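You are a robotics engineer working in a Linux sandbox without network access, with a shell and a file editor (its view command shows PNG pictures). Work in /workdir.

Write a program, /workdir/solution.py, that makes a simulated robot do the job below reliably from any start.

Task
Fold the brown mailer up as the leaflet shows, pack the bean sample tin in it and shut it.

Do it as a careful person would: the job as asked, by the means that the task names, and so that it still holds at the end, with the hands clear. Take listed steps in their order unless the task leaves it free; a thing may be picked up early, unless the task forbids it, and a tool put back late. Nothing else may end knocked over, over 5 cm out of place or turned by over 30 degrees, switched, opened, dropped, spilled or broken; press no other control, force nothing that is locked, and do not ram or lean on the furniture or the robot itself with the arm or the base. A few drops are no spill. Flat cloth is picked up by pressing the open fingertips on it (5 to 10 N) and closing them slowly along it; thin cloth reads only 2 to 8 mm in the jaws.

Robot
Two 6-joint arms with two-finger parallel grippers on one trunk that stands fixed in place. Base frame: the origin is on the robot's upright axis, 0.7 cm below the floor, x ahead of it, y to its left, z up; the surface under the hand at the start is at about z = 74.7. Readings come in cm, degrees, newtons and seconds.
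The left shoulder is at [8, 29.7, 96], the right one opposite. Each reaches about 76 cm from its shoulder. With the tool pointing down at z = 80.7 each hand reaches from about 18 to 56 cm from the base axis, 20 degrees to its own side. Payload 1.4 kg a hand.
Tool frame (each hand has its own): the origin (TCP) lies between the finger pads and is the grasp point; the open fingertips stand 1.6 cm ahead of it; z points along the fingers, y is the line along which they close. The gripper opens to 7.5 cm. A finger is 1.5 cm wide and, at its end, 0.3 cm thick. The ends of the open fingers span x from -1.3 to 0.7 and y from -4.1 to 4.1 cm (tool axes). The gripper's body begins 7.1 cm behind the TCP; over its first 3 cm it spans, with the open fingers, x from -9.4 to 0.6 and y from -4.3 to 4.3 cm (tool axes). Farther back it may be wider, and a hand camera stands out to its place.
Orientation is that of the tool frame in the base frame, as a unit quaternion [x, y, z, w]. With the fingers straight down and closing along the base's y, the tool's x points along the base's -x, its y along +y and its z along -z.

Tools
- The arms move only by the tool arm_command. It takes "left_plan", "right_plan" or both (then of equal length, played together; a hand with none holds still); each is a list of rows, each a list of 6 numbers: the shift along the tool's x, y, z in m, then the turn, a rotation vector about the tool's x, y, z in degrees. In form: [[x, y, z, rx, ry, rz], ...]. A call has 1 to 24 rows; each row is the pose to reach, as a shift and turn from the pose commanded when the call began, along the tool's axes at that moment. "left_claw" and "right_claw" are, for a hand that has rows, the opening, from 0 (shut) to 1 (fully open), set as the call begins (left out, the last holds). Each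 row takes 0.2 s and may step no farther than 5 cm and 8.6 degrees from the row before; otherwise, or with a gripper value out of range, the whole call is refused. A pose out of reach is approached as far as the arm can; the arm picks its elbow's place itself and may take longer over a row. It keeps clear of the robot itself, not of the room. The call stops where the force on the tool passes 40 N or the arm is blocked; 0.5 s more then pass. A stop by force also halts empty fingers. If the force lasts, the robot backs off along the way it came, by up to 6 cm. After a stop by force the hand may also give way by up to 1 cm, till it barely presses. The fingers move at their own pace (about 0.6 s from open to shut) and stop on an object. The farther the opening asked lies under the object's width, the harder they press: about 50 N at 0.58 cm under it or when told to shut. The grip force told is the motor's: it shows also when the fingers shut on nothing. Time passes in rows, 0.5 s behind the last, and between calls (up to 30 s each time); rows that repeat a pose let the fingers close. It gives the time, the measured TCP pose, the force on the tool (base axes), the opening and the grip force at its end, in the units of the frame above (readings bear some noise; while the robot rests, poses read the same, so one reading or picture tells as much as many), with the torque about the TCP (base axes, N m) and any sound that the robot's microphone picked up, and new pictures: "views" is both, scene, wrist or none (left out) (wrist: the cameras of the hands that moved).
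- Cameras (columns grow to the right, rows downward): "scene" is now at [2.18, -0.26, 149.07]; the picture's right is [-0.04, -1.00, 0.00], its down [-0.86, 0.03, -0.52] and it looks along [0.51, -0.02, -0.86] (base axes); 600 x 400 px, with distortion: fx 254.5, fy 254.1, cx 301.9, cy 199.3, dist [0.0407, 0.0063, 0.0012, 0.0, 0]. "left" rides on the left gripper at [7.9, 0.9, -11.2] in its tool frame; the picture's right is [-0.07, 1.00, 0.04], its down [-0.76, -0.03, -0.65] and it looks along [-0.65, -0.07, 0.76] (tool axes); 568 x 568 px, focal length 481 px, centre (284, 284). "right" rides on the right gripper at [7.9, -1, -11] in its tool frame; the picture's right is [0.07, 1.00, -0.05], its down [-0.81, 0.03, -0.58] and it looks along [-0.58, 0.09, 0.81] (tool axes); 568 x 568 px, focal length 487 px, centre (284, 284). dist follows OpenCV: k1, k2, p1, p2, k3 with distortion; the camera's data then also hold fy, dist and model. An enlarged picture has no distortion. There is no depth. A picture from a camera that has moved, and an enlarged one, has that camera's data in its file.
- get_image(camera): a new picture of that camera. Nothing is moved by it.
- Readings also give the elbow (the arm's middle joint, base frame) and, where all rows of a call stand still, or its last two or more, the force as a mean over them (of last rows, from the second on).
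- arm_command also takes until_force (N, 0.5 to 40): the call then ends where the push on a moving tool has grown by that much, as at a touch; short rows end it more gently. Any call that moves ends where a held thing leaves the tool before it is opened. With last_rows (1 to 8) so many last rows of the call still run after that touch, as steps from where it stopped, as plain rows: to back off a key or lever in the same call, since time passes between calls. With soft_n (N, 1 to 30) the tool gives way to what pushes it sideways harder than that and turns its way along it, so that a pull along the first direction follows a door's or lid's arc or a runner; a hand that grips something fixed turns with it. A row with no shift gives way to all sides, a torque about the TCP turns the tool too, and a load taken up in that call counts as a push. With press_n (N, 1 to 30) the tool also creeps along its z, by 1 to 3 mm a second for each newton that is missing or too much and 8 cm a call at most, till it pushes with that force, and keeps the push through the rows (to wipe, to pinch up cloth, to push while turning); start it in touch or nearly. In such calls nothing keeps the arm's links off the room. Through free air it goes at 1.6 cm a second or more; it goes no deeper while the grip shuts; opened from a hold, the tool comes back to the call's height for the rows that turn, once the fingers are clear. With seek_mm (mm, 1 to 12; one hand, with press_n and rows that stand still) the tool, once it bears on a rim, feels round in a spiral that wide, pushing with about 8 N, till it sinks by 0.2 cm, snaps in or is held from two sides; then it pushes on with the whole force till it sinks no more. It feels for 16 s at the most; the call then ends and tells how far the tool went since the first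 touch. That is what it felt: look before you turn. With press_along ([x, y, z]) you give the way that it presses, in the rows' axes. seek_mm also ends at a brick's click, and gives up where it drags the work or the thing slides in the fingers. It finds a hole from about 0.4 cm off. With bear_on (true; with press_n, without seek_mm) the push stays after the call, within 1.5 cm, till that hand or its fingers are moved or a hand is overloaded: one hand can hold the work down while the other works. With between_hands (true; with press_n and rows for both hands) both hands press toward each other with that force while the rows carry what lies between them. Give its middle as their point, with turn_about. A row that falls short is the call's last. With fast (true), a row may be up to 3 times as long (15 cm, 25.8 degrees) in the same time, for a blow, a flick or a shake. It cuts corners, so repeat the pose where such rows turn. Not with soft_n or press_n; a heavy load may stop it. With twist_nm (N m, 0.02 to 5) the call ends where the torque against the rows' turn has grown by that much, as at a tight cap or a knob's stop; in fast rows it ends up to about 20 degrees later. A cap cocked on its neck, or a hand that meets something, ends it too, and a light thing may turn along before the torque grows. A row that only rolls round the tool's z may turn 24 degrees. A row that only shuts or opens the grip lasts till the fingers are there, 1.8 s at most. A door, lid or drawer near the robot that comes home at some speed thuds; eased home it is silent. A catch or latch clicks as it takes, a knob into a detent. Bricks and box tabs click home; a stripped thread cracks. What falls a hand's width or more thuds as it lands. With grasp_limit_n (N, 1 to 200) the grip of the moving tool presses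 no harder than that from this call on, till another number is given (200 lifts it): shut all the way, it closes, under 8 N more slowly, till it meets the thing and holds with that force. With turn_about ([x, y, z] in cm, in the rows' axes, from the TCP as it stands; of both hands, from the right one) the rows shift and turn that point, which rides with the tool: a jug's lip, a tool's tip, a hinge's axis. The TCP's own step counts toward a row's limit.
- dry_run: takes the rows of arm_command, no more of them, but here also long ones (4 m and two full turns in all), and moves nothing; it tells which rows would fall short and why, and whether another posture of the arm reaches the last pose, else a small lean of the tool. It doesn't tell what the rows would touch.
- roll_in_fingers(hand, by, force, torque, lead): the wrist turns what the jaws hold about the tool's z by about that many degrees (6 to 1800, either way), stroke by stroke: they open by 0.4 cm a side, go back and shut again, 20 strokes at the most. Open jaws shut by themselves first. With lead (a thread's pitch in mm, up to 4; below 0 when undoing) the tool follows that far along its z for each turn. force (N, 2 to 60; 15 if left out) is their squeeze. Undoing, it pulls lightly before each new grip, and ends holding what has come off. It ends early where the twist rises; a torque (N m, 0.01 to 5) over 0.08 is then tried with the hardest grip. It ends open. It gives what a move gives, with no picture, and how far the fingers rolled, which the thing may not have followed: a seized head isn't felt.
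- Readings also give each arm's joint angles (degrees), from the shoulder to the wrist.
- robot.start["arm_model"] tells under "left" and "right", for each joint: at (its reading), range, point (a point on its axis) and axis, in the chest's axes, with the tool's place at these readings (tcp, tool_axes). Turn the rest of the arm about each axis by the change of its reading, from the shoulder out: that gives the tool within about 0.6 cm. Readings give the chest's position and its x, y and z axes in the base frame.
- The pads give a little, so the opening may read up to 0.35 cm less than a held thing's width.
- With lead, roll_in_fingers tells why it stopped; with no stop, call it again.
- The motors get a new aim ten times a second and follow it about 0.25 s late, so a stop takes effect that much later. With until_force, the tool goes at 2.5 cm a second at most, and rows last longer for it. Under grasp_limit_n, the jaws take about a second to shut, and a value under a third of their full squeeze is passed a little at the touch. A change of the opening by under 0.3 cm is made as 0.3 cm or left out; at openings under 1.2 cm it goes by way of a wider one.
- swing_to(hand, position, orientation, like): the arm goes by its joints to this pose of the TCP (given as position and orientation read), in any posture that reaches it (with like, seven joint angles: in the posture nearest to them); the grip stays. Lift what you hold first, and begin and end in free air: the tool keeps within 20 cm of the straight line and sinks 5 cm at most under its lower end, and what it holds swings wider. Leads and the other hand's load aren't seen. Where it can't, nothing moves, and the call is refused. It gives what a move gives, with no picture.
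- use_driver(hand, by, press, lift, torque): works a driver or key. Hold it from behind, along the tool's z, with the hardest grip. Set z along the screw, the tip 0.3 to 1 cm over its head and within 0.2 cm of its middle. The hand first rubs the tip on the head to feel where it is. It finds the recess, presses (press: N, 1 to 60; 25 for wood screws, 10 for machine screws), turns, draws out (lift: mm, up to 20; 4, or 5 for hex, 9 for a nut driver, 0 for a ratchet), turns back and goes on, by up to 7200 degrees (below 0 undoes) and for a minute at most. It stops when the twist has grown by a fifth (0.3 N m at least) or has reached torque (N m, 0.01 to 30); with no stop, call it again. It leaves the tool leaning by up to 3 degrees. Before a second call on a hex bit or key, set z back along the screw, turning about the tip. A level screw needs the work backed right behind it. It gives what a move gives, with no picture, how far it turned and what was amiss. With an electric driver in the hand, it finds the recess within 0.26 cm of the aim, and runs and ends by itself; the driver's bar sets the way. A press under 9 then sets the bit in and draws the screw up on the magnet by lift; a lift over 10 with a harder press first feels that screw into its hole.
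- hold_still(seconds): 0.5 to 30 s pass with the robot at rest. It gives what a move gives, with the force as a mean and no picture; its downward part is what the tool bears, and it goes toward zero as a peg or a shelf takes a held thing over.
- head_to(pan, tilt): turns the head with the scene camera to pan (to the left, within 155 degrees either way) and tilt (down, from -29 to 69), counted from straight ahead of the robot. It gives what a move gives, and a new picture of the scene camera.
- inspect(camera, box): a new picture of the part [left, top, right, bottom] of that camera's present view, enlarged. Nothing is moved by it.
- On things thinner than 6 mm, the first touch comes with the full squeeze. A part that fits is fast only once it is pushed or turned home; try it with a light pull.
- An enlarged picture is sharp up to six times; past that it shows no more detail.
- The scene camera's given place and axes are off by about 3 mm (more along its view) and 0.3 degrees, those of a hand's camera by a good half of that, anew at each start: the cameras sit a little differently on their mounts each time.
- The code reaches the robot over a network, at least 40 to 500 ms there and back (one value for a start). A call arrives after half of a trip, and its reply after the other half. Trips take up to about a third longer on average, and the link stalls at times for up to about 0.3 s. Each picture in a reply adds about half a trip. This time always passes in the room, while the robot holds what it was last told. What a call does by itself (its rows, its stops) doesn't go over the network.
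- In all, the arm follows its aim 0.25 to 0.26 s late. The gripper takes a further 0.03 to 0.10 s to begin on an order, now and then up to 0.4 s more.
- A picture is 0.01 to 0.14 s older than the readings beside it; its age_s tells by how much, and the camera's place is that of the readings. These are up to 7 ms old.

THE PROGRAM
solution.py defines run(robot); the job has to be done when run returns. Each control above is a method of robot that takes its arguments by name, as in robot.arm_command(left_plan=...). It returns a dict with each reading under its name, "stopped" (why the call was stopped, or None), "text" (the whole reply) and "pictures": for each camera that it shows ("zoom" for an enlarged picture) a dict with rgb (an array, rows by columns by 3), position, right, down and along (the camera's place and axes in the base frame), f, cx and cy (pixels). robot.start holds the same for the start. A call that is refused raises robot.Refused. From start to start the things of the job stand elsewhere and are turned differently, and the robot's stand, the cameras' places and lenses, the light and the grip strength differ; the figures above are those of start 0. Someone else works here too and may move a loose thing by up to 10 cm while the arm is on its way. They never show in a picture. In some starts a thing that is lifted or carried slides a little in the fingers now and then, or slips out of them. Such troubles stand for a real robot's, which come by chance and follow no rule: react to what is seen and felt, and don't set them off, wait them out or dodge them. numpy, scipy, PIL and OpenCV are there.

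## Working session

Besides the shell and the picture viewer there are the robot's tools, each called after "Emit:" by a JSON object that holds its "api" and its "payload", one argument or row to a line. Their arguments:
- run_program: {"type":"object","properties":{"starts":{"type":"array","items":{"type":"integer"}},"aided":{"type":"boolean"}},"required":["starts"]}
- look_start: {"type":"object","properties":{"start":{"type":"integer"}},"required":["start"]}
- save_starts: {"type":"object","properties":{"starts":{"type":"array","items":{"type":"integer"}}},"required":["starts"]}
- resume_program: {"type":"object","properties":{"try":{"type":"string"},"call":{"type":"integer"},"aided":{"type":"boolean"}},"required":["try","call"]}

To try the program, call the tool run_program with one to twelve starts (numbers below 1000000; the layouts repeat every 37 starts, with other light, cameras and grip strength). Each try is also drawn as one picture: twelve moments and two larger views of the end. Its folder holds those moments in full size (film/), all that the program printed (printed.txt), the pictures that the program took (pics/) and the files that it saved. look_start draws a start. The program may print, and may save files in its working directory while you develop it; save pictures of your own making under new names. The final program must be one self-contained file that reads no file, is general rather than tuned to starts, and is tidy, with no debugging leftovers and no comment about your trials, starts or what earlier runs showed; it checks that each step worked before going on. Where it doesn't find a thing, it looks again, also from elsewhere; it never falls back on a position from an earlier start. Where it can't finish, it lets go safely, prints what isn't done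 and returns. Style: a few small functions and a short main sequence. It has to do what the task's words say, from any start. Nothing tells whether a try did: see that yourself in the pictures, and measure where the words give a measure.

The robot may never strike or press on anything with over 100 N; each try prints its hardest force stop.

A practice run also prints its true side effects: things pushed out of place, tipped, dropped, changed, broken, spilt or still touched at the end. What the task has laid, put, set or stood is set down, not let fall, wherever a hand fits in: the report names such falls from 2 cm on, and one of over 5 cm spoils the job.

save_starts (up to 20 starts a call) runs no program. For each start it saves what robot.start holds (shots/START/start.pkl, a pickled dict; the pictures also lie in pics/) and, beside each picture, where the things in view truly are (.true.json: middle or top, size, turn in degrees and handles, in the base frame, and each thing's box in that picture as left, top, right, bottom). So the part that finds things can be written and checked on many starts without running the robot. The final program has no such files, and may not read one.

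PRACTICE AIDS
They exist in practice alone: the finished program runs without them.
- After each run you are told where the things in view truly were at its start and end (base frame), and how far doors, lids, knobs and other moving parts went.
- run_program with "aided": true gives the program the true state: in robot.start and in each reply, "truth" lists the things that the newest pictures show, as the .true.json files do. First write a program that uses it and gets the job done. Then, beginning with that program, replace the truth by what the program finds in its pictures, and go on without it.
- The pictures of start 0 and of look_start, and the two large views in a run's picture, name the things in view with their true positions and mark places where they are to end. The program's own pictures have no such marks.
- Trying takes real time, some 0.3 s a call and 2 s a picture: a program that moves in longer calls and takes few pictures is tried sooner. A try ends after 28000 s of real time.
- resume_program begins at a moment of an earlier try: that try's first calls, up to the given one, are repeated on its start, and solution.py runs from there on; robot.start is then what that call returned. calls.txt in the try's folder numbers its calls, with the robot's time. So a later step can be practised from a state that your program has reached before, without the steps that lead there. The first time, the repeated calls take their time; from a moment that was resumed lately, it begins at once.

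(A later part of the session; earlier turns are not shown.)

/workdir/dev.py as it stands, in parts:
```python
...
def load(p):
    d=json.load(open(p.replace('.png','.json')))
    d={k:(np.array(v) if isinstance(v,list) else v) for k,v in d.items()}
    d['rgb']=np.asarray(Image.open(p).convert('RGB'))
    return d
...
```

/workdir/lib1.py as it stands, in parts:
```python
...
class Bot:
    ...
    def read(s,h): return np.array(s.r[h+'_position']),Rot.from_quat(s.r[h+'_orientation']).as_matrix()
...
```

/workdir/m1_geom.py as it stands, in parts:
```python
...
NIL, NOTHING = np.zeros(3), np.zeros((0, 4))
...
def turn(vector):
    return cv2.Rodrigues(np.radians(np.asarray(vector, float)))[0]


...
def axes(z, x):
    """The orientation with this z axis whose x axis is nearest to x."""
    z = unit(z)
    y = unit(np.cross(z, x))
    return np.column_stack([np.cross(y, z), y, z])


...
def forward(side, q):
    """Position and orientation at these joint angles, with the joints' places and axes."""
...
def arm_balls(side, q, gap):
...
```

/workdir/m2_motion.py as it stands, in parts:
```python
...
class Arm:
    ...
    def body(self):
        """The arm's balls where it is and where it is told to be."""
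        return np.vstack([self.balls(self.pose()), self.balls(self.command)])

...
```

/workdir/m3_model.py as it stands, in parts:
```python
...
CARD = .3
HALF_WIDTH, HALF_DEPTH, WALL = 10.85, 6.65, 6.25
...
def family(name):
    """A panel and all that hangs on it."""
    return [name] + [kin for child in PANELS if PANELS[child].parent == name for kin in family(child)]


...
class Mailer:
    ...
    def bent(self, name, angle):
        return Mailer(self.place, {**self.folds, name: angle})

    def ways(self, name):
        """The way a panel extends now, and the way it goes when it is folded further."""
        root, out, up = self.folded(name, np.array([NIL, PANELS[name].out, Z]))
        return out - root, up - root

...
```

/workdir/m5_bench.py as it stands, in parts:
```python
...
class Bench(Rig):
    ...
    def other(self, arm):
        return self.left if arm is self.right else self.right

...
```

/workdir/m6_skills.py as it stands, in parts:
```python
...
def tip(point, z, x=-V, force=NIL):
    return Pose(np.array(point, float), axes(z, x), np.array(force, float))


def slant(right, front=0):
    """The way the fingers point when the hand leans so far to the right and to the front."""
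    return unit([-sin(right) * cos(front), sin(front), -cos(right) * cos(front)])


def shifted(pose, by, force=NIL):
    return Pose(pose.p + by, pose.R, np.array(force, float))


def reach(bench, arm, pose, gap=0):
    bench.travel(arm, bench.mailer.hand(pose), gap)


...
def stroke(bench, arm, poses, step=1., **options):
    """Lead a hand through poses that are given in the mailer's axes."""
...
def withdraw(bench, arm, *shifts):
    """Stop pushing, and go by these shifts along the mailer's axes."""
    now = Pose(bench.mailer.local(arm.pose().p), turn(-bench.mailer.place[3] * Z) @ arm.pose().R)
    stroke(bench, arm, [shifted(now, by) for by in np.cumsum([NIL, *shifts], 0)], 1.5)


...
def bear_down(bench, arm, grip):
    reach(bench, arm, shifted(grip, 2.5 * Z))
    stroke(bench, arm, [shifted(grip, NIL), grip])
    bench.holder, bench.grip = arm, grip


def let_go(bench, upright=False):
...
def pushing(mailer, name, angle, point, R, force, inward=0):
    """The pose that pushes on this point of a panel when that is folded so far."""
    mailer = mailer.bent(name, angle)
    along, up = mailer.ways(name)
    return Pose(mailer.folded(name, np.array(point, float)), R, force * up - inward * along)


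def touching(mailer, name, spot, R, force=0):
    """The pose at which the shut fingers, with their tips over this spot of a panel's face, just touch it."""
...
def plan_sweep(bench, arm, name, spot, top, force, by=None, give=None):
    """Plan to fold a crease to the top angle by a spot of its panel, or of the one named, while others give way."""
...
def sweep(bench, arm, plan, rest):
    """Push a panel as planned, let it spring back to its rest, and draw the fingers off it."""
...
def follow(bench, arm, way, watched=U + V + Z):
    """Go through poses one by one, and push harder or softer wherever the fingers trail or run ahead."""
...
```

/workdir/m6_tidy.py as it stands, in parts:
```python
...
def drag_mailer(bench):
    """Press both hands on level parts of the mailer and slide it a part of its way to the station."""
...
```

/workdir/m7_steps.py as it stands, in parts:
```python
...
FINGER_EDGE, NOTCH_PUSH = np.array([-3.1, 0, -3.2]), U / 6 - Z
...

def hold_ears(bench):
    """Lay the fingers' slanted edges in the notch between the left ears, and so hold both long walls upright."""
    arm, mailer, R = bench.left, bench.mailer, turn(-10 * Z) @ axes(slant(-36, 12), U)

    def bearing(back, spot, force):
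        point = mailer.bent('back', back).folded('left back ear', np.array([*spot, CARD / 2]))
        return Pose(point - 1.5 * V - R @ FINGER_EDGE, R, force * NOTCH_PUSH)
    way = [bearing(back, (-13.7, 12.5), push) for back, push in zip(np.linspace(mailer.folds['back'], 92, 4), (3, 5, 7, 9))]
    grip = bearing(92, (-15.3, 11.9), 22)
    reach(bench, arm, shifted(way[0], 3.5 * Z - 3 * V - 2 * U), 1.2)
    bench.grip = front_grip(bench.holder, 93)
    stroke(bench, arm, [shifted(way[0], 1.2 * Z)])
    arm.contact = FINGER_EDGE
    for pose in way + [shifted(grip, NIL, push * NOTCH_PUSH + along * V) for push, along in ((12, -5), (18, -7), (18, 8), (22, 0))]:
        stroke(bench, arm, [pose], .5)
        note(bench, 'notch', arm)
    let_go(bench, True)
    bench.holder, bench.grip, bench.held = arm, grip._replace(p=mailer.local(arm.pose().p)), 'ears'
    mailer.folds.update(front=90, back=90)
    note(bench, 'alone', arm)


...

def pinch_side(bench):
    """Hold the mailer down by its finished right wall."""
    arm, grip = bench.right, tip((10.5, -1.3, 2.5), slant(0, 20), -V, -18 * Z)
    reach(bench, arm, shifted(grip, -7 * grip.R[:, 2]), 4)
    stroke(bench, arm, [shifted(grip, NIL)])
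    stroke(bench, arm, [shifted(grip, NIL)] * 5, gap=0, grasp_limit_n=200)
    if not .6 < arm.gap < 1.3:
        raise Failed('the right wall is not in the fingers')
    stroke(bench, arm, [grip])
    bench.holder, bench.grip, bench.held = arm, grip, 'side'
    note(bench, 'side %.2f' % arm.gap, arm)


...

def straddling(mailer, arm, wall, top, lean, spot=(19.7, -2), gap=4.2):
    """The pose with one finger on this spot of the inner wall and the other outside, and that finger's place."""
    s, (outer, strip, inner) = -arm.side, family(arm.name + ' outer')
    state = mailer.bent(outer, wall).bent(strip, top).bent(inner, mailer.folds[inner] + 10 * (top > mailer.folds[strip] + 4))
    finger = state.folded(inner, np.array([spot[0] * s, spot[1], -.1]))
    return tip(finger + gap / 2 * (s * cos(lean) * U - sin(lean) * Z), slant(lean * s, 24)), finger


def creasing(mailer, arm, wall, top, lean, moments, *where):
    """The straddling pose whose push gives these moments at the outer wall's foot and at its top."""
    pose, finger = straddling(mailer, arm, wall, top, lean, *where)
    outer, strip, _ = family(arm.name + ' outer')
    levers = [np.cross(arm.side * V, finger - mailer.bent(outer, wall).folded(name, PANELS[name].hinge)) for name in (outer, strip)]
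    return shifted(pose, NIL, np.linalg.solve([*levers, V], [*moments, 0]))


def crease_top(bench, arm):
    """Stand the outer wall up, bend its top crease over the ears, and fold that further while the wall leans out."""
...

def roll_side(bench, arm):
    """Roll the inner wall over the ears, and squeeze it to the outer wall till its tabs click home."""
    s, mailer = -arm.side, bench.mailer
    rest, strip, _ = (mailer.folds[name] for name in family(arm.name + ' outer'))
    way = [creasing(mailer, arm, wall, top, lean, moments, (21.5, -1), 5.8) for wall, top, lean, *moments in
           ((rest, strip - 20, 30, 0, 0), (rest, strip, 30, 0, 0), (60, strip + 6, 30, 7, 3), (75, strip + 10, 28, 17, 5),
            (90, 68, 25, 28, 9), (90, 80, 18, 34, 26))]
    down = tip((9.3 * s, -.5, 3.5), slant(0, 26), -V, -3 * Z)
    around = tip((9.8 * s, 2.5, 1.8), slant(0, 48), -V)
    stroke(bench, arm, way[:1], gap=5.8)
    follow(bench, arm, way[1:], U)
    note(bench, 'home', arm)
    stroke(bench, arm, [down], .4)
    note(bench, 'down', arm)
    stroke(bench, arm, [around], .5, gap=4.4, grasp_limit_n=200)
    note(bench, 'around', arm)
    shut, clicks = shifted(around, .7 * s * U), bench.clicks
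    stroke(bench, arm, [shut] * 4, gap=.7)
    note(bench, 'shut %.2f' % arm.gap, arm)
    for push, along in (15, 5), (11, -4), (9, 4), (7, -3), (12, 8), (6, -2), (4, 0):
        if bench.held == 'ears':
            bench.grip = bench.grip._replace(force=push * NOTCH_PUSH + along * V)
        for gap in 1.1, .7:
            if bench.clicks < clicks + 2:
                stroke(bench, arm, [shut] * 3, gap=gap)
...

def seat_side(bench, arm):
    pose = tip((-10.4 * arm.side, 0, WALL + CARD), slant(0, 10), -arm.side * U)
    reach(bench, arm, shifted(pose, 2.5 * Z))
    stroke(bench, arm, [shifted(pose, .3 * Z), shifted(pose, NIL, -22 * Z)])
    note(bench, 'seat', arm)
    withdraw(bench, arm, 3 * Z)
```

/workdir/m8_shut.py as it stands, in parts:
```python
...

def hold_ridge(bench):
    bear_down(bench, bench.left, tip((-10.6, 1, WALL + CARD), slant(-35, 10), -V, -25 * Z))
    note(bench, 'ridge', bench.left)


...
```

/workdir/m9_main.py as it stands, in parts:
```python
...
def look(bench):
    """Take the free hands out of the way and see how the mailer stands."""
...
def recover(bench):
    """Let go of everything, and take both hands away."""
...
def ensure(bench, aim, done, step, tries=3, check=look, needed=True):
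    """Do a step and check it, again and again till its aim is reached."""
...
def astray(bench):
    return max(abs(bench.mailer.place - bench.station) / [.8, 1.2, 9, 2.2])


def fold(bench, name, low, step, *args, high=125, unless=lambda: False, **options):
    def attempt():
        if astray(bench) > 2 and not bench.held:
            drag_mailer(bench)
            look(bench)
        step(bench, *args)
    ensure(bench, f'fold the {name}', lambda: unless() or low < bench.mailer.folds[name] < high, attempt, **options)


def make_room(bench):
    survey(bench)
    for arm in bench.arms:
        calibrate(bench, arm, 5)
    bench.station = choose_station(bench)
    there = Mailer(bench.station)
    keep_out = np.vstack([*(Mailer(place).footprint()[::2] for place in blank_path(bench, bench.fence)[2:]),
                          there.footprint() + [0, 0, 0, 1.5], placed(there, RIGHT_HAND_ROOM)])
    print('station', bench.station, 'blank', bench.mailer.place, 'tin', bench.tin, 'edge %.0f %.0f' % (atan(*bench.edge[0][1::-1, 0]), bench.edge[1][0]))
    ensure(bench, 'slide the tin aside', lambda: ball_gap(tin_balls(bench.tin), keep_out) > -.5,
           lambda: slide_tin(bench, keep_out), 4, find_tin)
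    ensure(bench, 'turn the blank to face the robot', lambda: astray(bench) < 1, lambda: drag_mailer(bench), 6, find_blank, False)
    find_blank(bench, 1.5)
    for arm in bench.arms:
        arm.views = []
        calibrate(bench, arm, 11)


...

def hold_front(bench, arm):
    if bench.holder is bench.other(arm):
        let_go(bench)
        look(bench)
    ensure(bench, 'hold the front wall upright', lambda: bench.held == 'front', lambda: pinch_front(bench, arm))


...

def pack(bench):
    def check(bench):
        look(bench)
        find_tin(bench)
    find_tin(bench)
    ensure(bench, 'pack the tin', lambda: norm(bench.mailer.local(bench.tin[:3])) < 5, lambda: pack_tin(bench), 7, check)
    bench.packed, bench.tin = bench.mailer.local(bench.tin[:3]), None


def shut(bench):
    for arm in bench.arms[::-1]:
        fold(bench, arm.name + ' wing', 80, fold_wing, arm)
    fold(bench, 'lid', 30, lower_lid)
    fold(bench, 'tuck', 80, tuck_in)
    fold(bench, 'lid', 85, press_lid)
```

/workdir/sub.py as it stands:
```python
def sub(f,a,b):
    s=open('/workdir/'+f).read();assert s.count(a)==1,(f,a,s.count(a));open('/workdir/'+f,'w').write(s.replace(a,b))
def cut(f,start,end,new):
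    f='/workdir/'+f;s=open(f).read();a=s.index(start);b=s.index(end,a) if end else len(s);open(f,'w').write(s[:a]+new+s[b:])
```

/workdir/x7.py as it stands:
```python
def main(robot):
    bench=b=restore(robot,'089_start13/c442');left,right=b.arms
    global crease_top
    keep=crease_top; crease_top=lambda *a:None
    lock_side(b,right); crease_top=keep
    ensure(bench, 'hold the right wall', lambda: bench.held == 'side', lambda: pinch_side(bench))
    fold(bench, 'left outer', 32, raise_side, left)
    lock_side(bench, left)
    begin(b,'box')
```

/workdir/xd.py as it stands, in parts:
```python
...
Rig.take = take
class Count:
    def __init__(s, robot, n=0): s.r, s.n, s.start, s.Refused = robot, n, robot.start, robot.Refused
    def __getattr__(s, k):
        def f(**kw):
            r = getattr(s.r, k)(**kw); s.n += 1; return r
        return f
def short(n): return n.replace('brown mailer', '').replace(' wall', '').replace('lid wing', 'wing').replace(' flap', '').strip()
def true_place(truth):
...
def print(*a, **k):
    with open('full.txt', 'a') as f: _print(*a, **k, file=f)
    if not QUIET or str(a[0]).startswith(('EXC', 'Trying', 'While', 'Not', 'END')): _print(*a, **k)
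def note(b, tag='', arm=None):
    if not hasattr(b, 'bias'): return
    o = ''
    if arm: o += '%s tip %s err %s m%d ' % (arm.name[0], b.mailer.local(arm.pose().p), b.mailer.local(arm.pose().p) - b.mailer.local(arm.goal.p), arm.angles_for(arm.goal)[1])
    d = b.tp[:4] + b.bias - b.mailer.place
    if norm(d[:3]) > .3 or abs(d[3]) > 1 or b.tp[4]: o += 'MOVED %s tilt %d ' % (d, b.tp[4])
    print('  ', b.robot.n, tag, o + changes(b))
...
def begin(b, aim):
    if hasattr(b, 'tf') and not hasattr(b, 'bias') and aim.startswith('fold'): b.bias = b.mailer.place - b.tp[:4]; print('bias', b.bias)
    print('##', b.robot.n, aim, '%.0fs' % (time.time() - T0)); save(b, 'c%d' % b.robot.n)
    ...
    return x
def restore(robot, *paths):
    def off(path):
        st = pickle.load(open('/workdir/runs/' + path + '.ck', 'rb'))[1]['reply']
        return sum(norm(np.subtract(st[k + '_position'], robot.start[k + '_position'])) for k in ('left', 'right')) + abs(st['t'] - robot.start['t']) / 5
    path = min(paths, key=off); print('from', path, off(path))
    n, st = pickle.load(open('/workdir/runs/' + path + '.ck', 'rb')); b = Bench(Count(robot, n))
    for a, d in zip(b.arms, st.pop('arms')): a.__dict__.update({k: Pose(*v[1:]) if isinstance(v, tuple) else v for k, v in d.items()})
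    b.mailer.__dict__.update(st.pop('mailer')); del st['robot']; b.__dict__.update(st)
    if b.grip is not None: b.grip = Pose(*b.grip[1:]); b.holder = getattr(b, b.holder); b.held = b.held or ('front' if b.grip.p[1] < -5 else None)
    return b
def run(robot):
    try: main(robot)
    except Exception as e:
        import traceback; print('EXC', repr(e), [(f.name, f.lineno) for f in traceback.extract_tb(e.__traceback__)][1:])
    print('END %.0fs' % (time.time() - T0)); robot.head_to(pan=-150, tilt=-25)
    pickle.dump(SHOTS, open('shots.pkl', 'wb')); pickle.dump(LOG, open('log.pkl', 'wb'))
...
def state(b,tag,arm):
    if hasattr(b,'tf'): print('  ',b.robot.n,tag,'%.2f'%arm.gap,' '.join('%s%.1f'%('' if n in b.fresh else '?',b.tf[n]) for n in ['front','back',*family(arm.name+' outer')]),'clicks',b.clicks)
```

```bash
cd /workdir
cat > e.py <<'EOF'
from sub import *
f='m7_steps.py'
sub(f,"def straddling","PALM_EDGE = np.array([.3, 0, -8.7])\n\n\ndef straddling")
cut(f,"    shut, clicks = shifted(around","def seat_side",
'''    stroke(bench, arm, [shifted(around, .7 * s * U)] * 4, gap=.6)
    note(bench, 'shut %.2f' % arm.gap, arm)
    arm.contact, pressing, clicks = PALM_EDGE, shifted(around, .7 * s * U - .6 * Z, -20 * Z), bench.clicks
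    if bench.held == 'ears':
        bench.grip = bench.grip._replace(force=15 * NOTCH_PUSH)
    for gap in 1.02, .95, 1.09, .98, .91, 1.16, 1.05:
        stroke(bench, arm, [pressing] * 2, gap=.6)
        stroke(bench, arm, [pressing] * 7, gap=gap)
        state(bench, 'cycle', arm)
        if bench.clicks > clicks:
            break
    stroke(bench, arm, [pressing] * 4, gap=1.5)
    note(bench, 'pressed', arm)
    stroke(bench, arm, [shifted(pressing, .6 * Z)], gap=3)
    withdraw(bench, arm, 6 * Z - 3 * V)
    state(bench, 'off', arm)
    mailer.folds.update(dict.fromkeys(family(arm.name + ' outer'), 90))


''')
cut(f,"def seat_side",None,"")
f='m9_main.py'
sub(f,"    seat_side(bench, arm)\n","")
EOF
python3 e.py; ./mk x7.py
```

```text
(no output)
```

Emit:
{"api": "resume_program", "payload": {
  "try": "089_start13",
  "call": 442,
  "aided": true
}}

```text
start 13: the program ran to its end; ended at 1312 s after 88 calls; force stops 0; side effects: none; picture: runs/093_start13/film.png
truly, at the start (base frame, cm): brown mailer middle [37.8, 7.5, 74.4], turned -59.0 degrees; bean sample tin middle [61.8, -21.2, 75.9], turned -91.0 degrees; brown mailer inside top [38.2, 7.7, 74.5], turned -59.0 degrees; brown mailer left outer wall middle [30.6, 19.5, 74.4], turned to 0.0 degrees (shut 90.0, open 0.0); brown mailer left front ear middle [22.6, 14.1, 74.4], turned to -0.0 degrees (shut 90.0, open 0.0); brown mailer left wall top middle [28.8, 22.5, 74.4], turned to 0.0 degrees (shut 90.0, open 0.0); brown mailer front wall middle [29.4, 2.5, 74.4], turned to 0.0 degrees (shut 90.0, open 0.0); brown mailer left inner wall middle [27.0, 25.4, 74.4], turned to 0.0 degrees (shut 90.0, open 0.0); brown mailer left back ear middle [39.1, 24.0, 74.4],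 turned to 0.0 degrees (shut 90.0, open 0.0); brown mailer back wall middle [46.2, 12.6, 74.4], turned to -0.0 degrees (shut 90.0, open 0.0); brown mailer right outer wall middle [45.1, -4.5, 74.4], turned to 0.0 degrees (shut 90.0, open 0.0); brown mailer left lid wing middle [48.4, 28.0, 74.4], turned to 0.0 degrees (shut 90.0, open 0.0); brown mailer right front ear middle [36.5, -9.0, 74.4], turned to -0.0 degrees (shut 90.0, open 0.0); brown mailer lid middle [54.5, 17.5, 74.4], turned to -0.0 degrees (shut 90.0, open 0.0); brown mailer right back ear middle [53.1, 1.0, 74.4], turned to 0.0 degrees (shut 90.0, open 0.0); brown mailer right wall top middle [46.9, -7.5, 74.4], turned to 0.0 degrees (shut 90.0, open 0.0)
truly, at the end (base frame, cm): brown mailer middle [41.5, 1.5, 74.4], turned -88.0 degrees; bean sample tin middle [49.9, -32.1, 75.9], turned -92.0 degrees; brown mailer inside top [41.9, 1.5, 74.5], turned -88.0 degrees
truly, parts that move: brown mailer left outer wall turns from 90 (shut) to 0 (open) degrees: 0 at the start, 0 to 90.5 on the way, 89.6 at the end; brown mailer left front ear turns from 90 (shut) to 0 (open) degrees: -0 at the start, -0 to 97.8 on the way, 89.6 at the end; brown mailer left wall top turns from 90 (shut) to 0 (open) degrees: 0 at the start, 0 to 106.9 on the way, 90.5 at the end; brown mailer front wall turns from 90 (shut) to 0 (open) degrees: 0 at the start, 0 to 92 on the way, 89.8 at the end; brown mailer left inner wall turns from 90 (shut) to 0 (open) degrees: 0 at the start, 0 to 110.1 on the way, 88.9 at the end; brown mailer left back ear turns from 90 (shut) to 0 (open) degrees: 0 at the start, 0 to 94.3 on the way, 89.6 at the end; brown mailer back wall turns from 90 (shut) to 0 (open) degrees: -0 at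 the start, -0 to 89 on the way, 89 at the end; brown mailer right outer wall turns from 90 (shut) to 0 (open) degrees: 0 at the start, 0 to 90.4 on the way, 89.6 at the end
END 326s
```

```bash
cd /workdir && ./ft 093 13
```

```text
from 089_start13/c442 .02999999999999403
## 442 roll 3s
## 442 roll2 3s
 448 home r tip [8.5 -1.1 5.7] err [-.7 -.1 -0] m51 Router=89 Rtop=77 Rinner=16 
 449 down r tip [8.8 -1.3 3.2] err [-.5 -.8 -.3] m59 front=91 back=85 Rtop=93 Rinner=36 
 450 around r tip [8.9 1.4 1.3] err [-.9 -1.1 -.5] m42 back=86 Rtop=96 Rinner=50 
 451 shut .86 r tip [10.4 1.8 1.7] err [-.1 -.7 -.1] m41 Rtop=69 Rinner=111 LfrontE=98 
 453 cycle 1.07 91.2 85.1 90.0 69.3 109.4 clicks 0
 455 cycle 1.01 91.2 85.2 90.2 69.0 109.9 clicks 0
 >> heard: click, click
 457 cycle 1.07 91.2 87.5 89.9 91.4 88.0 clicks 2
 458 pressed r tip [10.1 2 1.5] err [-.4 -.5 .3] m41 MOVED [0 .2 0 1.1] back=88 Rtop=91 Rinner=88 
 460 off 2.96 91.3 87.5 89.6 91.4 88.0 clicks 2
 LOOK 0 moved [.1 .2 .8] LfrontE=92 
## 466 hold the right wall 79s
 472 side .86 r tip [10.5 -1.4 2.4] err [0 -.1 -.1] m63 front=90 
 LOOK 1 moved [0 .3 -.2] 
## 473 left outer 99s
 476 under l tip [-21.5 -2.1 1.4] err [-.2 -.1 -0] m35 MOVED [-.3 .1 3.5 .2] tilt 7 
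 478 lowered l tip [-20.5 -1.6 1.6] err [.2 .2 .2] m35 MOVED [0 -.2 .3 -.1] tilt 2 Louter=12 Ltop=7 Linner=6 
 485 top l tip [-10.3 -2 10.1] err [-.1 0 -.1] m39 Louter=89 
 LOOK 2 moved [0 -.2 -.1] Louter=42 Ltop=1 Linner=1 
## 488 roll 173s
 498 up l tip [-12.1 -1.9 7.5] err [.1 .1 .1] m28 Louter=90 Ltop=4 
 502 over l tip [-10.1 -2.4 5.6] err [0 -.4 -.5] m32 Ltop=78 Linner=11 
 506 out l tip [-14.4 -2.4 4.9] err [.1 -.4 .2] m32 Louter=53 Ltop=107 Linner=4 LbackE=86 
 507 creased l tip [-16.8 -2.1 6.4] err [-.1 -.1 -.1] m33 Louter=49 Ltop=58 
## 507 roll2 242s
 513 home l tip [-9 -1.5 5.3] err [.2 -.5 -.4] m45 Louter=82 Ltop=93 Linner=11 LbackE=90 
 514 down l tip [-9.2 -1.3 2.9] err [.1 -.8 -.6] m54 Louter=88 Linner=41 
 515 around l tip [-8.9 1.7 1.4] err [.9 -.8 -.4] m37 Ltop=98 Linner=50 
 516 shut .88 l tip [-10.3 2.3 1.7] err [.2 -.2 -.1] m36 Ltop=70 Linner=110 
 >> heard: click, click
 518 cycle 1.05 89.8 88.7 90.2 90.2 89.2 clicks 4
 519 pressed l tip [-9.8 2.1 1.3] err [.7 -.4 .1] m36 front=90 back=89 Ltop=90 Linner=89 
 521 off 3.02 89.8 88.8 89.6 90.5 88.9 clicks 4
 LOOK 3 moved [.1 -.1 -.5] 
## 529 box 326s
```

```bash
cd /workdir
cat > e.py <<'EOF'
from sub import *
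f='m7_steps.py'
cut(f,"def roll_side",None,'''def astride(arm):
    """The pose with a finger on either side of a double wall and the palm just over it."""
    return tip((-10.5 * arm.side, 2.5, 1.8), slant(0, 48), -V)


def roll_side(bench, arm):
    """Roll the inner wall over the ears and down into the box."""
    s, mailer = -arm.side, bench.mailer
    rest, strip, _ = (mailer.folds[name] for name in family(arm.name + ' outer'))
    way = [creasing(mailer, arm, wall, top, lean, moments, (21.5, -1), 5.8) for wall, top, lean, *moments in
           ((rest, strip - 20, 30, 0, 0), (rest, strip, 30, 0, 0), (60, strip + 6, 30, 7, 3), (75, strip + 10, 28, 17, 5),
            (90, 68, 25, 28, 9), (90, 80, 18, 34, 26))]
    stroke(bench, arm, way[:1], gap=5.8)
    follow(bench, arm, way[1:], U)
    note(bench, 'home', arm)
    stroke(bench, arm, [tip((9.3 * s, -.5, 3.5), slant(0, 26), -V, -3 * Z)], .4)
    note(bench, 'down', arm)
    stroke(bench, arm, [shifted(astride(arm), -.7 * s * U)], .5, gap=4.4)
    note(bench, 'around', arm)


def squeeze_side(bench, arm):
    """Squeeze the double wall, bear on it with the palm, and ease the fingers till the tabs drop into their slots."""
    pressing, clicks = shifted(astride(arm), -.6 * Z, -20 * Z), bench.clicks
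    stroke(bench, arm, [astride(arm)] * 4, gap=.6, grasp_limit_n=200)
    note(bench, 'shut %.2f' % arm.gap, arm)
    arm.contact = PALM_EDGE
    for gap, push in (1.02, 15), (1.09, 14), (.95, 13), (1.05, 12), (1.14, 11), (.98, 10), (.91, 10), (1.05, 16):
        if bench.held == 'ears':
            bench.grip = bench.grip._replace(force=push * NOTCH_PUSH)
        stroke(bench, arm, [pressing] * 2, gap=.6)
        stroke(bench, arm, [pressing] * 7, gap=gap)
        state(bench, 'cycle', arm)
        if bench.clicks > clicks:
            stroke(bench, arm, [pressing] * 4, gap=1.5)
            bench.locked |= {'front', 'back', arm.name + ' front ear', arm.name + ' back ear', *family(arm.name + ' outer')}
            break
    stroke(bench, arm, [astride(arm)])
    stroke(bench, arm, [astride(arm)], gap=3)
    withdraw(bench, arm, 6 * Z - 3 * V)
    state(bench, 'off', arm)
    bench.mailer.folds.update(dict.fromkeys({*family(arm.name + ' outer'), *bench.locked}, 90))
''')
f='m9_main.py'
cut(f,"def hold_front","def pack(",'''def holding(bench, arm, what):
    """See to it that this hand holds the front wall, the ears or the finished side."""
    def take():
        if what == 'ears':
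            holding(bench, bench.right, 'front')
        elif bench.holder:
            let_go(bench)
            look(bench)
        straighten(bench)
        {'front': pinch_front, 'ears': hold_ears, 'side': pinch_side}[what](bench, arm)
    ensure(bench, f'hold the {what}', lambda: (bench.holder, bench.held) == (arm, what), take, 2)


def lock_side(bench, arm, held):
    holding(bench, bench.other(arm), held)
    if sum(bench.mailer.folds[name] for name in family(arm.name + ' outer')) < 235:
        crease_top(bench, arm)
        roll_side(bench, arm)
    else:
        reach(bench, arm, shifted(astride(arm), 7 * Z - 3 * V), 4.4)
        stroke(bench, arm, [astride(arm)])
    squeeze_side(bench, arm)
    let_go(bench)


def fold_right_side(bench):
    left, right = bench.arms
    for arm in right, left:
        for wall in 'back', 'front':
            fold(bench, f'{arm.name} {wall} ear', 70, fold_ear, arm, wall, held=(bench.other(arm), 'front'))
        fold(bench, 'right outer', 32, raise_side, right, held=(left, 'front'))
    fold(bench, 'lid', -30, lean_lid, high=-4, held=(left, 'ears'))
    lock_side(bench, right, 'ears')


def fold_left_side(bench):
    left, right = bench.arms
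    for wall in 'back', 'front':
        fold(bench, f'left {wall} ear', 70, fold_ear, left, wall, held=(right, 'side'))
    fold(bench, 'left outer', 32, raise_side, left, held=(right, 'side'))
    lock_side(bench, left, 'side')


def fold_sides(bench):
    ensure(bench, 'lock the right wall', lambda: 'right top' in bench.locked, lambda: fold_right_side(bench))
    ensure(bench, 'lock the left wall', lambda: 'left top' in bench.locked, lambda: fold_left_side(bench))


''')
cut(f,"def fold(bench","def make_room",'''def straighten(bench):
    if astray(bench) > 2 and not bench.held:
        drag_mailer(bench)
        look(bench)


def fold(bench, name, low, step, *args, high=125, held=None, unless=lambda: False, **options):
    def attempt():
        if held:
            holding(bench, *held)
        straighten(bench)
        step(bench, *args)
    ensure(bench, f'fold the {name}', lambda: unless() or low < bench.mailer.folds[name] < high, attempt, **options)


''')
f='m7_steps.py'
sub(f,'def hold_ears(bench):','def hold_ears(bench, arm):')
sub(f,'    arm, mailer, R = bench.left, bench.mailer, turn(-10 * Z) @ axes(slant(-36, 12), U)','    mailer, R = bench.mailer, turn(-10 * Z) @ axes(slant(-36, 12), U)')
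sub(f,'def pinch_side(bench):','def pinch_side(bench, arm):')
sub(f,'    arm, grip = bench.right, tip((10.5, -1.3, 2.5)','    grip = tip((10.5, -1.3, 2.5)')
EOF
python3 e.py; cat > x7.py <<'EOF'
def main(robot):
    bench=b=restore(robot,'093_start13/c529');left,right=b.arms
    pack(b);shut(b)
    begin(b,'done')
EOF
./mk x7.py
```

```text
(no output)
```

Emit:
{"api": "resume_program", "payload": {
  "try": "093_start13",
  "call": 529,
  "aided": true
}}

```text
start 13: the program ran to its end; ended at 1719 s after 138 calls; force stops 0; side effects: none; picture: runs/094_start13/film.png
truly, at the start (base frame, cm): brown mailer middle [37.8, 7.5, 74.4], turned -59.0 degrees; bean sample tin middle [61.8, -21.2, 75.9], turned -91.0 degrees; brown mailer inside top [38.2, 7.7, 74.5], turned -59.0 degrees; brown mailer left outer wall middle [30.6, 19.5, 74.4], turned to 0.0 degrees (shut 90.0, open 0.0); brown mailer left front ear middle [22.6, 14.1, 74.4], turned to -0.0 degrees (shut 90.0, open 0.0); brown mailer left wall top middle [28.8, 22.5, 74.4], turned to 0.0 degrees (shut 90.0, open 0.0); brown mailer front wall middle [29.4, 2.5, 74.4], turned to 0.0 degrees (shut 90.0, open 0.0); brown mailer left inner wall middle [27.0, 25.4, 74.4], turned to 0.0 degrees (shut 90.0, open 0.0); brown mailer left back ear middle [39.1, 24.0, 74.4], turned to 0.0 degrees (shut 90.0, open 0.0); brown mailer back wall middle [46.2, 12.6, 74.4], turned to -0.0 degrees (shut 90.0, open 0.0); brown mailer right outer wall middle [45.1, -4.5, 74.4], turned to 0.0 degrees (shut 90.0, open 0.0); brown mailer left lid wing middle [48.4, 28.0, 74.4], turned to 0.0 degrees (shut 90.0, open 0.0); brown mailer right front ear middle [36.5, -9.0, 74.4], turned to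 -0.0 degrees (shut 90.0, open 0.0); brown mailer lid middle [54.5, 17.5, 74.4], turned to -0.0 degrees (shut 90.0, open 0.0); brown mailer right back ear middle [53.1, 1.0, 74.4], turned to 0.0 degrees (shut 90.0, open 0.0); brown mailer right wall top middle [46.9, -7.5, 74.4], turned to 0.0 degrees (shut 90.0, open 0.0)
truly, at the end (base frame, cm): brown mailer middle [41.5, 1.5, 74.4], turned -88.0 degrees; bean sample tin middle [40.8, 2.3, 76.2], turned 92.0 degrees; brown mailer inside top [41.9, 1.5, 74.5], turned -88.0 degrees
truly, parts that move: brown mailer left outer wall turns from 90 (shut) to 0 (open) degrees: 0 at the start, 0 to 90.5 on the way, 89.6 at the end; brown mailer left front ear turns from 90 (shut) to 0 (open) degrees: -0 at the start, -0 to 97.8 on the way, 89.6 at the end; brown mailer left wall top turns from 90 (shut) to 0 (open) degrees: 0 at the start, 0 to 106.9 on the way, 90.4 at the end; brown mailer front wall turns from 90 (shut) to 0 (open) degrees: 0 at the start, 0 to 92 on the way, 89.6 at the end; brown mailer left inner wall turns from 90 (shut) to 0 (open) degrees: 0 at the start, 0 to 110.1 on the way, 88.9 at the end; brown mailer left back ear turns from 90 (shut) to 0 (open) degrees: 0 at the start, 0 to 94.3 on the way, 89.6 at the end; brown mailer back wall turns from 90 (shut) to 0 (open) degrees: -0 at the start, -0 to 91.2 on the way, 90.8 at the end; brown mailer right outer wall turns from 90 (shut) to 0 (open) degrees: 0 at the start, 0 to 90.4 on the way, 89.6 at the end
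Trying to fold the tuck: the right hand was stopped on its way
Trying to fold the tuck: the right hand was stopped on its way
Trying to fold the tuck: the right hand was stopped on its way
EXC Failed('could not fold the tuck') [('main', 1855), ('shut', 1738), ('fold', 1647), ('ensure', 1628)]
END 795s
```

```bash
cd /workdir && ./ft 094 13; cat runs/094_start13/printed.txt | cut -c1-200
```

```text
from 093_start13/c529 .1399999999999877
## 531 pack the tin 319s
 tin [50 -32.3 74.1 88.3] [50 -32.3 74.1 90]
 542 put 5.46 r tip [-.7 -.6 1.3] err [.3 -.6 -.3] m50 
 LOOK 0 moved [0 0 -.3] 
## 549 right wing 367s
 plan right wing [1.2 .8 .4 .4 .3 .2 .2 .2 .2 .1 .1 .1 .4 2.2] [(60, 0, -40), (60, 0, -40), (30, 60, -100)]
 hold [-2 -.5] [.5 .2 -.9] [-.7 -.5 -.5] -20 1.0
 LIMIT right [-4.2 69.6 34.2 87.3 27.4 -11.6]
 571 top r tip [5.9 7 12.2] err [.2 .2 -.1] m38 back=88 lid=-13 Rwing=161 
 LOOK 1 moved [0 0 .2] back=89 lid=-8 Rwing=90 
## 579 left wing 473s
 plan left wing [1.1 .8 .5 .4 .3 .2 .2 .2 .1 .1 .1 0 .3 2.2] [(60, 0, 40), (60, 0, 40), (45, 60, 80)]
 hold [2 -.5] [-.2 .4 -.9] [.4 -.8 -.5] -20 1.0
 600 top l tip [-5.7 7.1 12.2] err [-.1 .2 -0] m27 back=87 Lwing=168 
 LOOK 2 moved [0 0 -.2] back=89 lid=-2 Lwing=94 
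## 608 lid 584s
 611 ridge l tip [-10.7 .3 5.9] err [-.1 -.7 -.6] m57 
 plan lid [5 3.1 .8 .4 .3 .2 .1 .1 .9] [(60, 0, 20), (45, 0, -20), (30, -15, -20)]
 623 top r tip [-.8 -5 7.5] err [.2 -.1 -0] m34 back=91 lid=85 
 LIMIT right [17.3 58.3 38.6 87.9 42.8 19.8]
 LOOK 3 moved [-.1 0 0] lid=48 
## 630 tuck 667s
 633 ridge l tip [-10.9 .2 6] err [-.3 -.8 -.6] m57 
 plan tuck [.6 .5 .3 .1 0 .2 1.8 2.9 3.6 .4 .1 1 3.4] [(0, 30, -80), (0, 30, -80), (0, 60, 100)]
 >> right hand : row 18 (row 18: the arm would meet the other arm; short by .5 cm and 1
Trying to tuck: the right hand was stopped on its way
 LOOK 4 moved [0 0 0] 
## 642 tuck 712s
 645 ridge l tip [-10.9 .2 5.8] err [-.3 -.8 -.8] m57 
 plan tuck [.6 .5 .3 .1 0 .2 1.8 2.9 3.6 .4 .1 1 3.4] [(0, 30, -80), (0, 30, -80), (0, 60, 100)]
 >> right hand : row 18 (row 18: the arm would meet the other arm; short by .6 cm and 1
Trying to tuck: the right hand was stopped on its way
 LOOK 5 moved [0 0 0] 
## 654 tuck 755s
 657 ridge l tip [-11 .3 6] err [-.4 -.7 -.6] m57 
 plan tuck [.6 .5 .3 .1 0 .2 1.8 2.9 3.6 .4 .1 1 3.4] [(0, 30, -80), (0, 30, -80), (0, 60, 100)]
 >> right hand : row 18 (row 18: the arm would meet the other arm; short by .6 cm and 1
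Trying to tuck: the right hand was stopped on its way
 LOOK 6 moved [0 0 0] 
Trying to fold the tuck: the right hand was stopped on its way
Trying to fold the tuck: the right hand was stopped on its way
Trying to fold the tuck: the right hand was stopped on its way
EXC Failed('could not fold the tuck') [('main', 1855), ('shut', 1738), ('fold', 1647), ('ensure', 1628)]
END 795s
```

```bash
cd /workdir && ls runs/094_start13/pics | tail -8; python3 - <<'EOF'
import pickle,cv2,numpy as np
S=pickle.load(open('runs/094_start13/shots.pkl','rb'))
ims=[cv2.resize(S[k][1]['rgb'],(750,500)) for k in (2,3)]
cv2.imwrite('pics/a.png',np.hstack(ims)[:,:,::-1]); print(S[0][1]['rgb'].shape)
EOF
grep -n "lid\|tuck" runs/065_start3/printed.txt | head -40 | cut -c1-160
```

```text
709_zoom.json
709_zoom.png
721_zoom.json
721_zoom.png
734_zoom.json
734_zoom.png
735_scene.json
735_scene.png
(396, 600, 3)
1:  plan tuck [0.4 0.3 0.2 0.  0.  0.2 1.8 2.9 3.9 1.4 0.4 2.8 5. ] [(15, 15, -100), (0, 30, -80), (0, 45, -80)]
2:428 follow [ 0.  -0.5  2.1] r tip [ -2.5 -10.2   4. ] err [ 0.5  0.2 -0.5] m50 tuck=36 lid=87 Rback ear=90 
3:432 follow [0.  0.9 2.8] r tip [-2.3 -9.7  3.5] err [ 0.7 -0.4 -0.2] m51 tuck=46 
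4:437 follow [ 0.  -2.5  1.3] r tip [-2.2 -7.4  4.5] err [0.8 0.9 0.4] m45 MOVED [0.3 0.  0.  1.7] tilt 0 tuck=72 lid=84 back=87 
5:442 follow [ 0.  -3.  -1.1] r tip [-2.4 -7.4  5.7] err [0.6 0.4 0.6] m46 tuck=78 lid=79 
6:444 follow [ 0.  -2.8 -0.7] r tip [-2.4 -7.4  6.2] err [ 0.6 -0.2 -0.3] m46 lid=76 
7:446 follow [ 0.  -2.7 -0.8] r tip [-2.4 -6.4  8.4] err [ 0.6 -0.1  0.1] m47 tuck=91 lid=65 
8:448 follow [ 0.  -2.3 -0.7] r tip [-2.4 -5.9  8.7] err [ 0.6 -0.4 -0.1] m47 tuck=99 
9:450 follow [ 0.  -2.1 -0.3] r tip [-2.7 -5.8  7.1] err [ 0.3 -0.1 -0.4] m47 tuck=102 lid=72 
10:452 follow [ 0.  -2.2 -0.4] r tip [-2.7 -5.8  6.3] err [0.3 0.  0.1] m47 lid=75 
11:454 off tuck=99 
12:CHECKPOINT tuck 454
13:457 pressed r tip [ 1.8 -6.7  6.1] err [ 1.8 -1.9 -0.4] m61 tuck=90 lid=90 back=91 
```

View /workdir/pics/a.png

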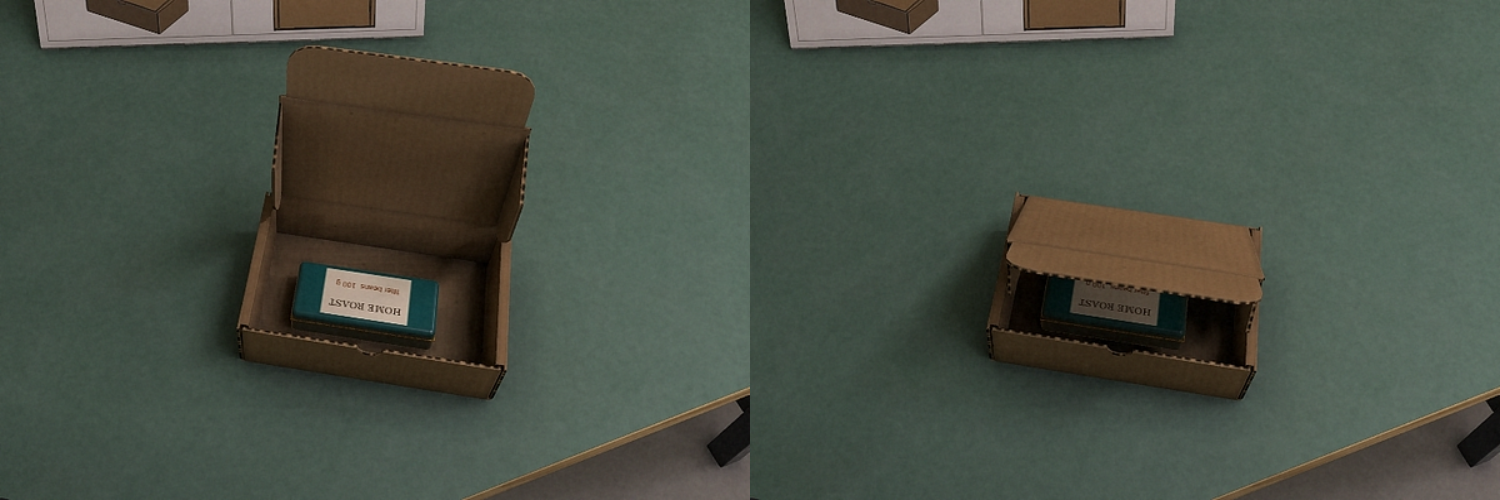

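```bash
cd /workdir && cat dl.py; grep -n "^63[1-6]\b" runs/094_start13/calls.txt | cut -c1-420; cat t3.py; cat fake.py | head -60
```

```text
import glob,time,pickle,os,sys
os.chdir('/workdir')
for f in sorted(glob.glob('m[1-9]_*.py')): exec(compile(open(f).read(),f,'exec'))
np.set_printoptions(precision=2,suppress=True,linewidth=200)
START=pickle.load(open('shots/0/start.pkl','rb'))
class Fake: start=START
631:631 1588.7 s arm_command
632:632 1589.7 s arm_command
633:633 1592.7 s arm_command
634:634 1600.5 s arm_command
635:635 1604.8 s arm_command
636:636 1608.0 s arm_command
# commanded-pose check of the whole sequence with random arm errors: t3.py seed n [first] [last] ; V=1 all warnings
exec(open('/workdir/fake.py').read())
import io,contextlib
rng=np.random.default_rng(int(sys.argv[1]))
_tf=take_front
def take_front(b,arm,*w):
    try:_tf(b,arm,*w)
    except Failed as e:
        if 'fingers' not in str(e):raise
    arm.gap=.3
_st=stroke
def stroke(b,arm,poses,*a,**k):
    _st(b,arm,poses,*a,**k)
    if k.get('gap')==0 and abs(abs(poses[0].p[0])-10.5)<.1:arm.gap=.85
for it in range(int(sys.argv[2])):
    pl=(rng.uniform(39.3,42.7),[10,-5,5,0][it%4],rng.uniform(73.2,75),rng.uniform(-94,-86))
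    b=fresh(pl);L,R=b.arms
    for a in b.arms: a.errors=USUAL_ERRORS+ERROR_SPREAD*rng.normal(size=24)*np.r_[.25,.3,.35,.7,.7,.7,np.ones(18)]
    print('==',np.array(pl))
    side=lambda a,o:[(pinch_front,o),(fold_ear,a,'back'),(fold_ear,a,'front')]
    for f,*a in [(lift_ear,),(lift_front,),(crease_back,),(raise_back,),*side(R,L),(raise_side,R),(let_go,),*side(L,R),(hold_ears,),(roll_side,R),(seat_side,R),(let_go,),(pinch_front,R),(raise_side,L),(roll_side,L),(let_go,),(seat_side,L),(fold_wing,R),(fold_wing,L),(lower_lid,),(tuck_in,),(press_lid,)][:int((sys.argv+[99])[3])]:
        o=io.StringIO();WARN.clear();IGNORE.clear()
        IGNORE.update({'lift_front':['left front ear'],'raise_back':family('lid'),'roll_side':family('left outer')+family('right outer')+family('front')[1:],'fold_ear':[a and '%s %s ear'%(a[0].name,a[-1])]}.get(f.__name__,[]))
        with contextlib.redirect_stdout(o):
            try:
                f(b,*a)
                if f is seat_side: b.locked.add('front')
                b.park(*[x for x in b.arms if x is not b.holder])
                if b.holder and not b.held: let_go(b);b.park(*b.arms)
            except Failed as e: WARN['',str(e)]=(0,0);b.holder=b.grip=b.held=None;[fmove(b,{x:[x.corrected(PARKED,x.errors)]}) for x in b.arms]
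        w=' '.join('%s %s@%s'%(k[1],*v) for k,v in WARN.items())
        if f.__name__ in os.environ.get('V',''): w+=re.sub(r'\s+',' ',o.getvalue()).replace('0.','.').replace('. ',' ').replace(', ',',')
        if w: print(f.__name__,a[0].name[0] if a else '',w)
# offline kinematic check: python3 fake.py  (exec it, then call trial(fn, place, folds))
exec(open('/workdir/dl.py').read())
np.set_printoptions(precision=1)
WARN={};STEP=['']
def note(b,tag='',arm=None): 
    if VERB: print(tag,end=' | ')
VERB=False
def trace(*a): pass
def fmove(self,ways,step=2.5,gap=None,**o):
    n=max(map(len,ways.values()));w=[]
    for a in ways:
        if gap is not None:a.gap=gap
    P={a:[ways[a][min(k,len(ways[a])-1)] for k in range(n)] if a in ways else [a.goal]*n for a in self.arms}
    C={a:a.commands(P[a]) if a in ways else [a.command]*n for a in self.arms}
    g=min(min(ball_gap(self.left.balls(l),self.right.balls(r)) for l,r in zip(X[self.left],X[self.right])) for X in (P,C))
    import traceback
    at=[(f.name,f.lineno) for f in traceback.extract_stack() if f.filename.startswith(('m7','m8','m9'))][-1:]
    def warn(k,v,lim):
        if v<lim:
            k=(STEP[0],k);WARN[k]=min(WARN.get(k,(9,)),(round(float(v),1),at[0][1] if at else 0))
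    warn('ARMS',g,1.2)
    for a in ways:
        k,(q,m)=min(enumerate(inverse(a.side,*c[:2]) for c in C[a]),key=lambda t:t[1][1])
        warn('LIM'+a.name[0]+(str(1+np.argmin(np.minimum(q-JOINT_LOW,JOINT_HIGH-q))) if q[2]>40 else 'far'),m,4)
        warn('MOUNT',mount_gap(np.vstack([a.balls(c) for c in C[a]]))+1.5,1.3)
        B=np.vstack([a.balls(c) for c in P[a]]);B=B[B[:,3]>1]
        warn('TABLE',(B[:,2]-B[:,3]).min()-self.mailer.place[2],.3)
        for nm in PANELS:
            M=self.mailer.balls([nm])
            if len(M) and nm not in IGNORE and not (a is self.holder and nm=='front'): warn(a.name[0]+':'+nm,(cdist(B[:,:3],M[:,:3])-B[:,3:]-.15).min(),0)
    for a in ways:
        a.goal=P[a][-1];a.command=C[a][-1];a.q=a.angles_for(a.goal)[0];a.read=Pose(*forward(a.side,a.q)[:2])
    return True
Rig.move=fmove;IGNORE=set()
Arm.link_angles=lambda s:s.q
def fresh(place,folds={}):
    b=Bench(Fake);b.mailer=Mailer(place);b.mailer.folds.update(folds);b.edge=((turn(30*Z)@U)[:,None],10)
    for a in b.arms: fmove(b,{a:[a.corrected(PARKED,a.errors)]},gap=0)
    return b

def pry(bench,arm,edge,top):
    out=PANELS[edge.panel].out;reach(bench,arm,shifted(prying(bench.mailer,edge,0),1.8*out+3*Z))
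    stroke(bench,arm,[prying(bench.mailer,edge,a,3) for a in range(0,top+8,5)]);withdraw(bench,arm,3*out);bench.mailer.folds[edge.panel]=settled(top+2);return top+2
```

```bash
cd /workdir && cat > t5.py <<'EOF'
exec(open('/workdir/dl.py').read())
src=open('xd.py').read()
exec(src[src.index('class Count'):src.index('def short')]);exec(src[src.index('def restore'):src.index('def run(')])
def load(p):
    class F: start=pickle.load(open('runs/'+p+'.ck','rb'))[1]['reply'];Refused=Exception
    return restore(F,p)
EOF
cat > t6.py <<'EOF'
exec(open('/workdir/t5.py').read())
b=load('094_start13/c630');L,R=b.arms
LOG=pickle.load(open('runs/094_start13/log.pkl','rb'))
k=[i for i,l in enumerate(LOG) if not l[1]][0]
for l in LOG[k-4:k+1]: print(l[0],l[1],l[2],l[3])
ll=[l for l in LOG[:k] if l[0]==1][-1]
B=arm_balls(-1,LOG[k][2],0)
for q in ll[2],ll[3]:
    A=arm_balls(1,q,0);G=cdist(A[:,:3],B[:,:3])-A[:,3:]-B[:,3];i,j=np.unravel_index(G.argmin(),G.shape);print(G.min(),i,j,A[i],B[j])
print(forward(-1,LOG[k][2])[:2])
EOF
python3 t6.py
```

```text
from 094_start13/c630 0.0
1 True [ 10.51  23.21 114.54  18.41  58.95  20.01] [ 10.95  24.61 115.23  16.59  57.77  20.67]
1 True [ 11.05  23.9  114.42  17.84  58.4   20.08] [ 11.7   25.04 115.41  16.01  57.44  20.89]
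1 True [ 10.98  28.16 117.15  13.71  59.12  19.73] [ 11.25  35.22 121.96  21.87  74.77  15.2 ]
-1 True [  9.78  11.69  78.5   67.4  103.49 -12.64] [ 10.19  12.79  77.14  66.24 104.92 -13.82]
-1 False [ 60.45  31.44  66.63  63.66 113.53 -22.06] [ 62.12  33.44  64.61  62.93 115.07 -23.44]
5.961318411430404 43 47 [ 27.64  25.8  112.63   4.5 ] [ 29.86  12.1  115.88   3.8 ]
5.903031746972734 42 47 [ 25.87  26.05 113.54   5.  ] [ 29.86  12.1  115.88   3.8 ]
(array([35.59,  4.24, 97.49]), array([[-0.16, -0.86,  0.49],
       [-0.98,  0.21,  0.05],
       [-0.15, -0.47, -0.87]]))
```

```bash
cd /workdir && cat > e.py <<'EOF'
from sub import *
sub('m2_motion.py','''        """The arm's balls where it is and where it is told to be."""
        return np.vstack([self.balls(self.pose()), self.balls(self.command)])''','''        """The arm's balls where it is and where it is told to be, with a wide berth round the forearm."""
        balls = np.vstack([self.balls(self.pose()), self.balls(self.command)])
        return balls + (balls > 4) * [0, 0, 0, 5]''')
f='m8_shut.py'
cut(f,"def hold_ridge",None,'''def hold_ridge(bench, arm):
    bear_down(bench, arm, tip((-10.3, 1.5, WALL + CARD), slant(-25, 10), -V, -25 * Z))
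    bench.held = 'ridge'
    note(bench, 'ridge', arm)


def lower_lid(bench):
    sweep(bench, bench.right, plan_sweep(bench, bench.right, 'lid', (-1, 24.5, 0), 86, 2.4), 48)


def tuck_in(bench):
    """Fold the tuck flap round the front wall's edge, lift the lid by it, and lead it in behind the wall."""
    arm, mailer, R = bench.right, bench.mailer, axes(slant(18, 30), U)
    rest, tuck = mailer.folds['lid'], mailer.folds['tuck']
    path = [(rest - 10, tuck, 0, 0), (rest, tuck, 0, 0), (rest / 2 + 43, tuck, 1.5, 0), (87 - tuck / 9, tuck + 10, 4, 0)]
    path += [row for row in ((87, 35, 5.5, 0), (85, 58, 6, 0), (81, 75, 6, -1)) if row[1] > tuck + 15]
    path += [(76, 85, 5.5, -1.5), (69, 94, 5.5, -1.5), (62, 102, 5.5, -1.5), (58, 108, 6, -1), (58, 111, 6, 0), (64, 111, 6, 1),
             (70, 110, 6, 2), (75, 108, 5.5, 2.5)]
    way = []
    for lid, tuck, push, drag in path:
        state = mailer.bent('lid', lid).bent('tuck', tuck)
        pose = touching(state, 'tuck', (-3.5, 30.3, 0), R, push)[0]
        way.append(shifted(pose, NIL, pose.force + drag * state.ways('tuck')[0]))
    reach(bench, arm, way[0])
    stroke(bench, arm, way[1:4], .6)
    follow(bench, arm, way[4:], V + Z)
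    note(bench, 'in', arm)
    withdraw(bench, arm, 1.5 * Z - V, Z - 2 * V)
    mailer.folds.update(lid=75, tuck=99)


def press_lid(bench):
    way = [pushing(bench.mailer, 'lid', a, (0, 23, 0), axes(slant(0, 5), U - V), 0)
           for a in (bench.mailer.folds['lid'] - 12, bench.mailer.folds['lid'], 90)]
    reach(bench, bench.right, way[0])
    stroke(bench, bench.right, [way[1], shifted(way[2], NIL, -16 * Z)], .5)
    note(bench, 'pressed', bench.right)
    withdraw(bench, bench.right, 4 * Z)
    bench.mailer.folds.update(lid=90, tuck=90)
''')
f='m9_main.py'
sub(f,"'side': pinch_side}","'side': pinch_side, 'ridge': hold_ridge}")
sub(f,"    fold(bench, 'lid', 30, lower_lid)\n    fold(bench, 'tuck', 80, tuck_in)\n","    fold(bench, 'lid', 30, lower_lid, held=(bench.left, 'ridge'))\n    fold(bench, 'tuck', 80, tuck_in, held=(bench.left, 'ridge'))\n    recover(bench)\n")
EOF
python3 e.py; cat > x7.py <<'EOF'
def main(robot):
    bench=b=restore(robot,'094_start13/c608');left,right=b.arms
    shut(b)
    begin(b,'done')
EOF
./mk x7.py
```

```text
(no output)
```

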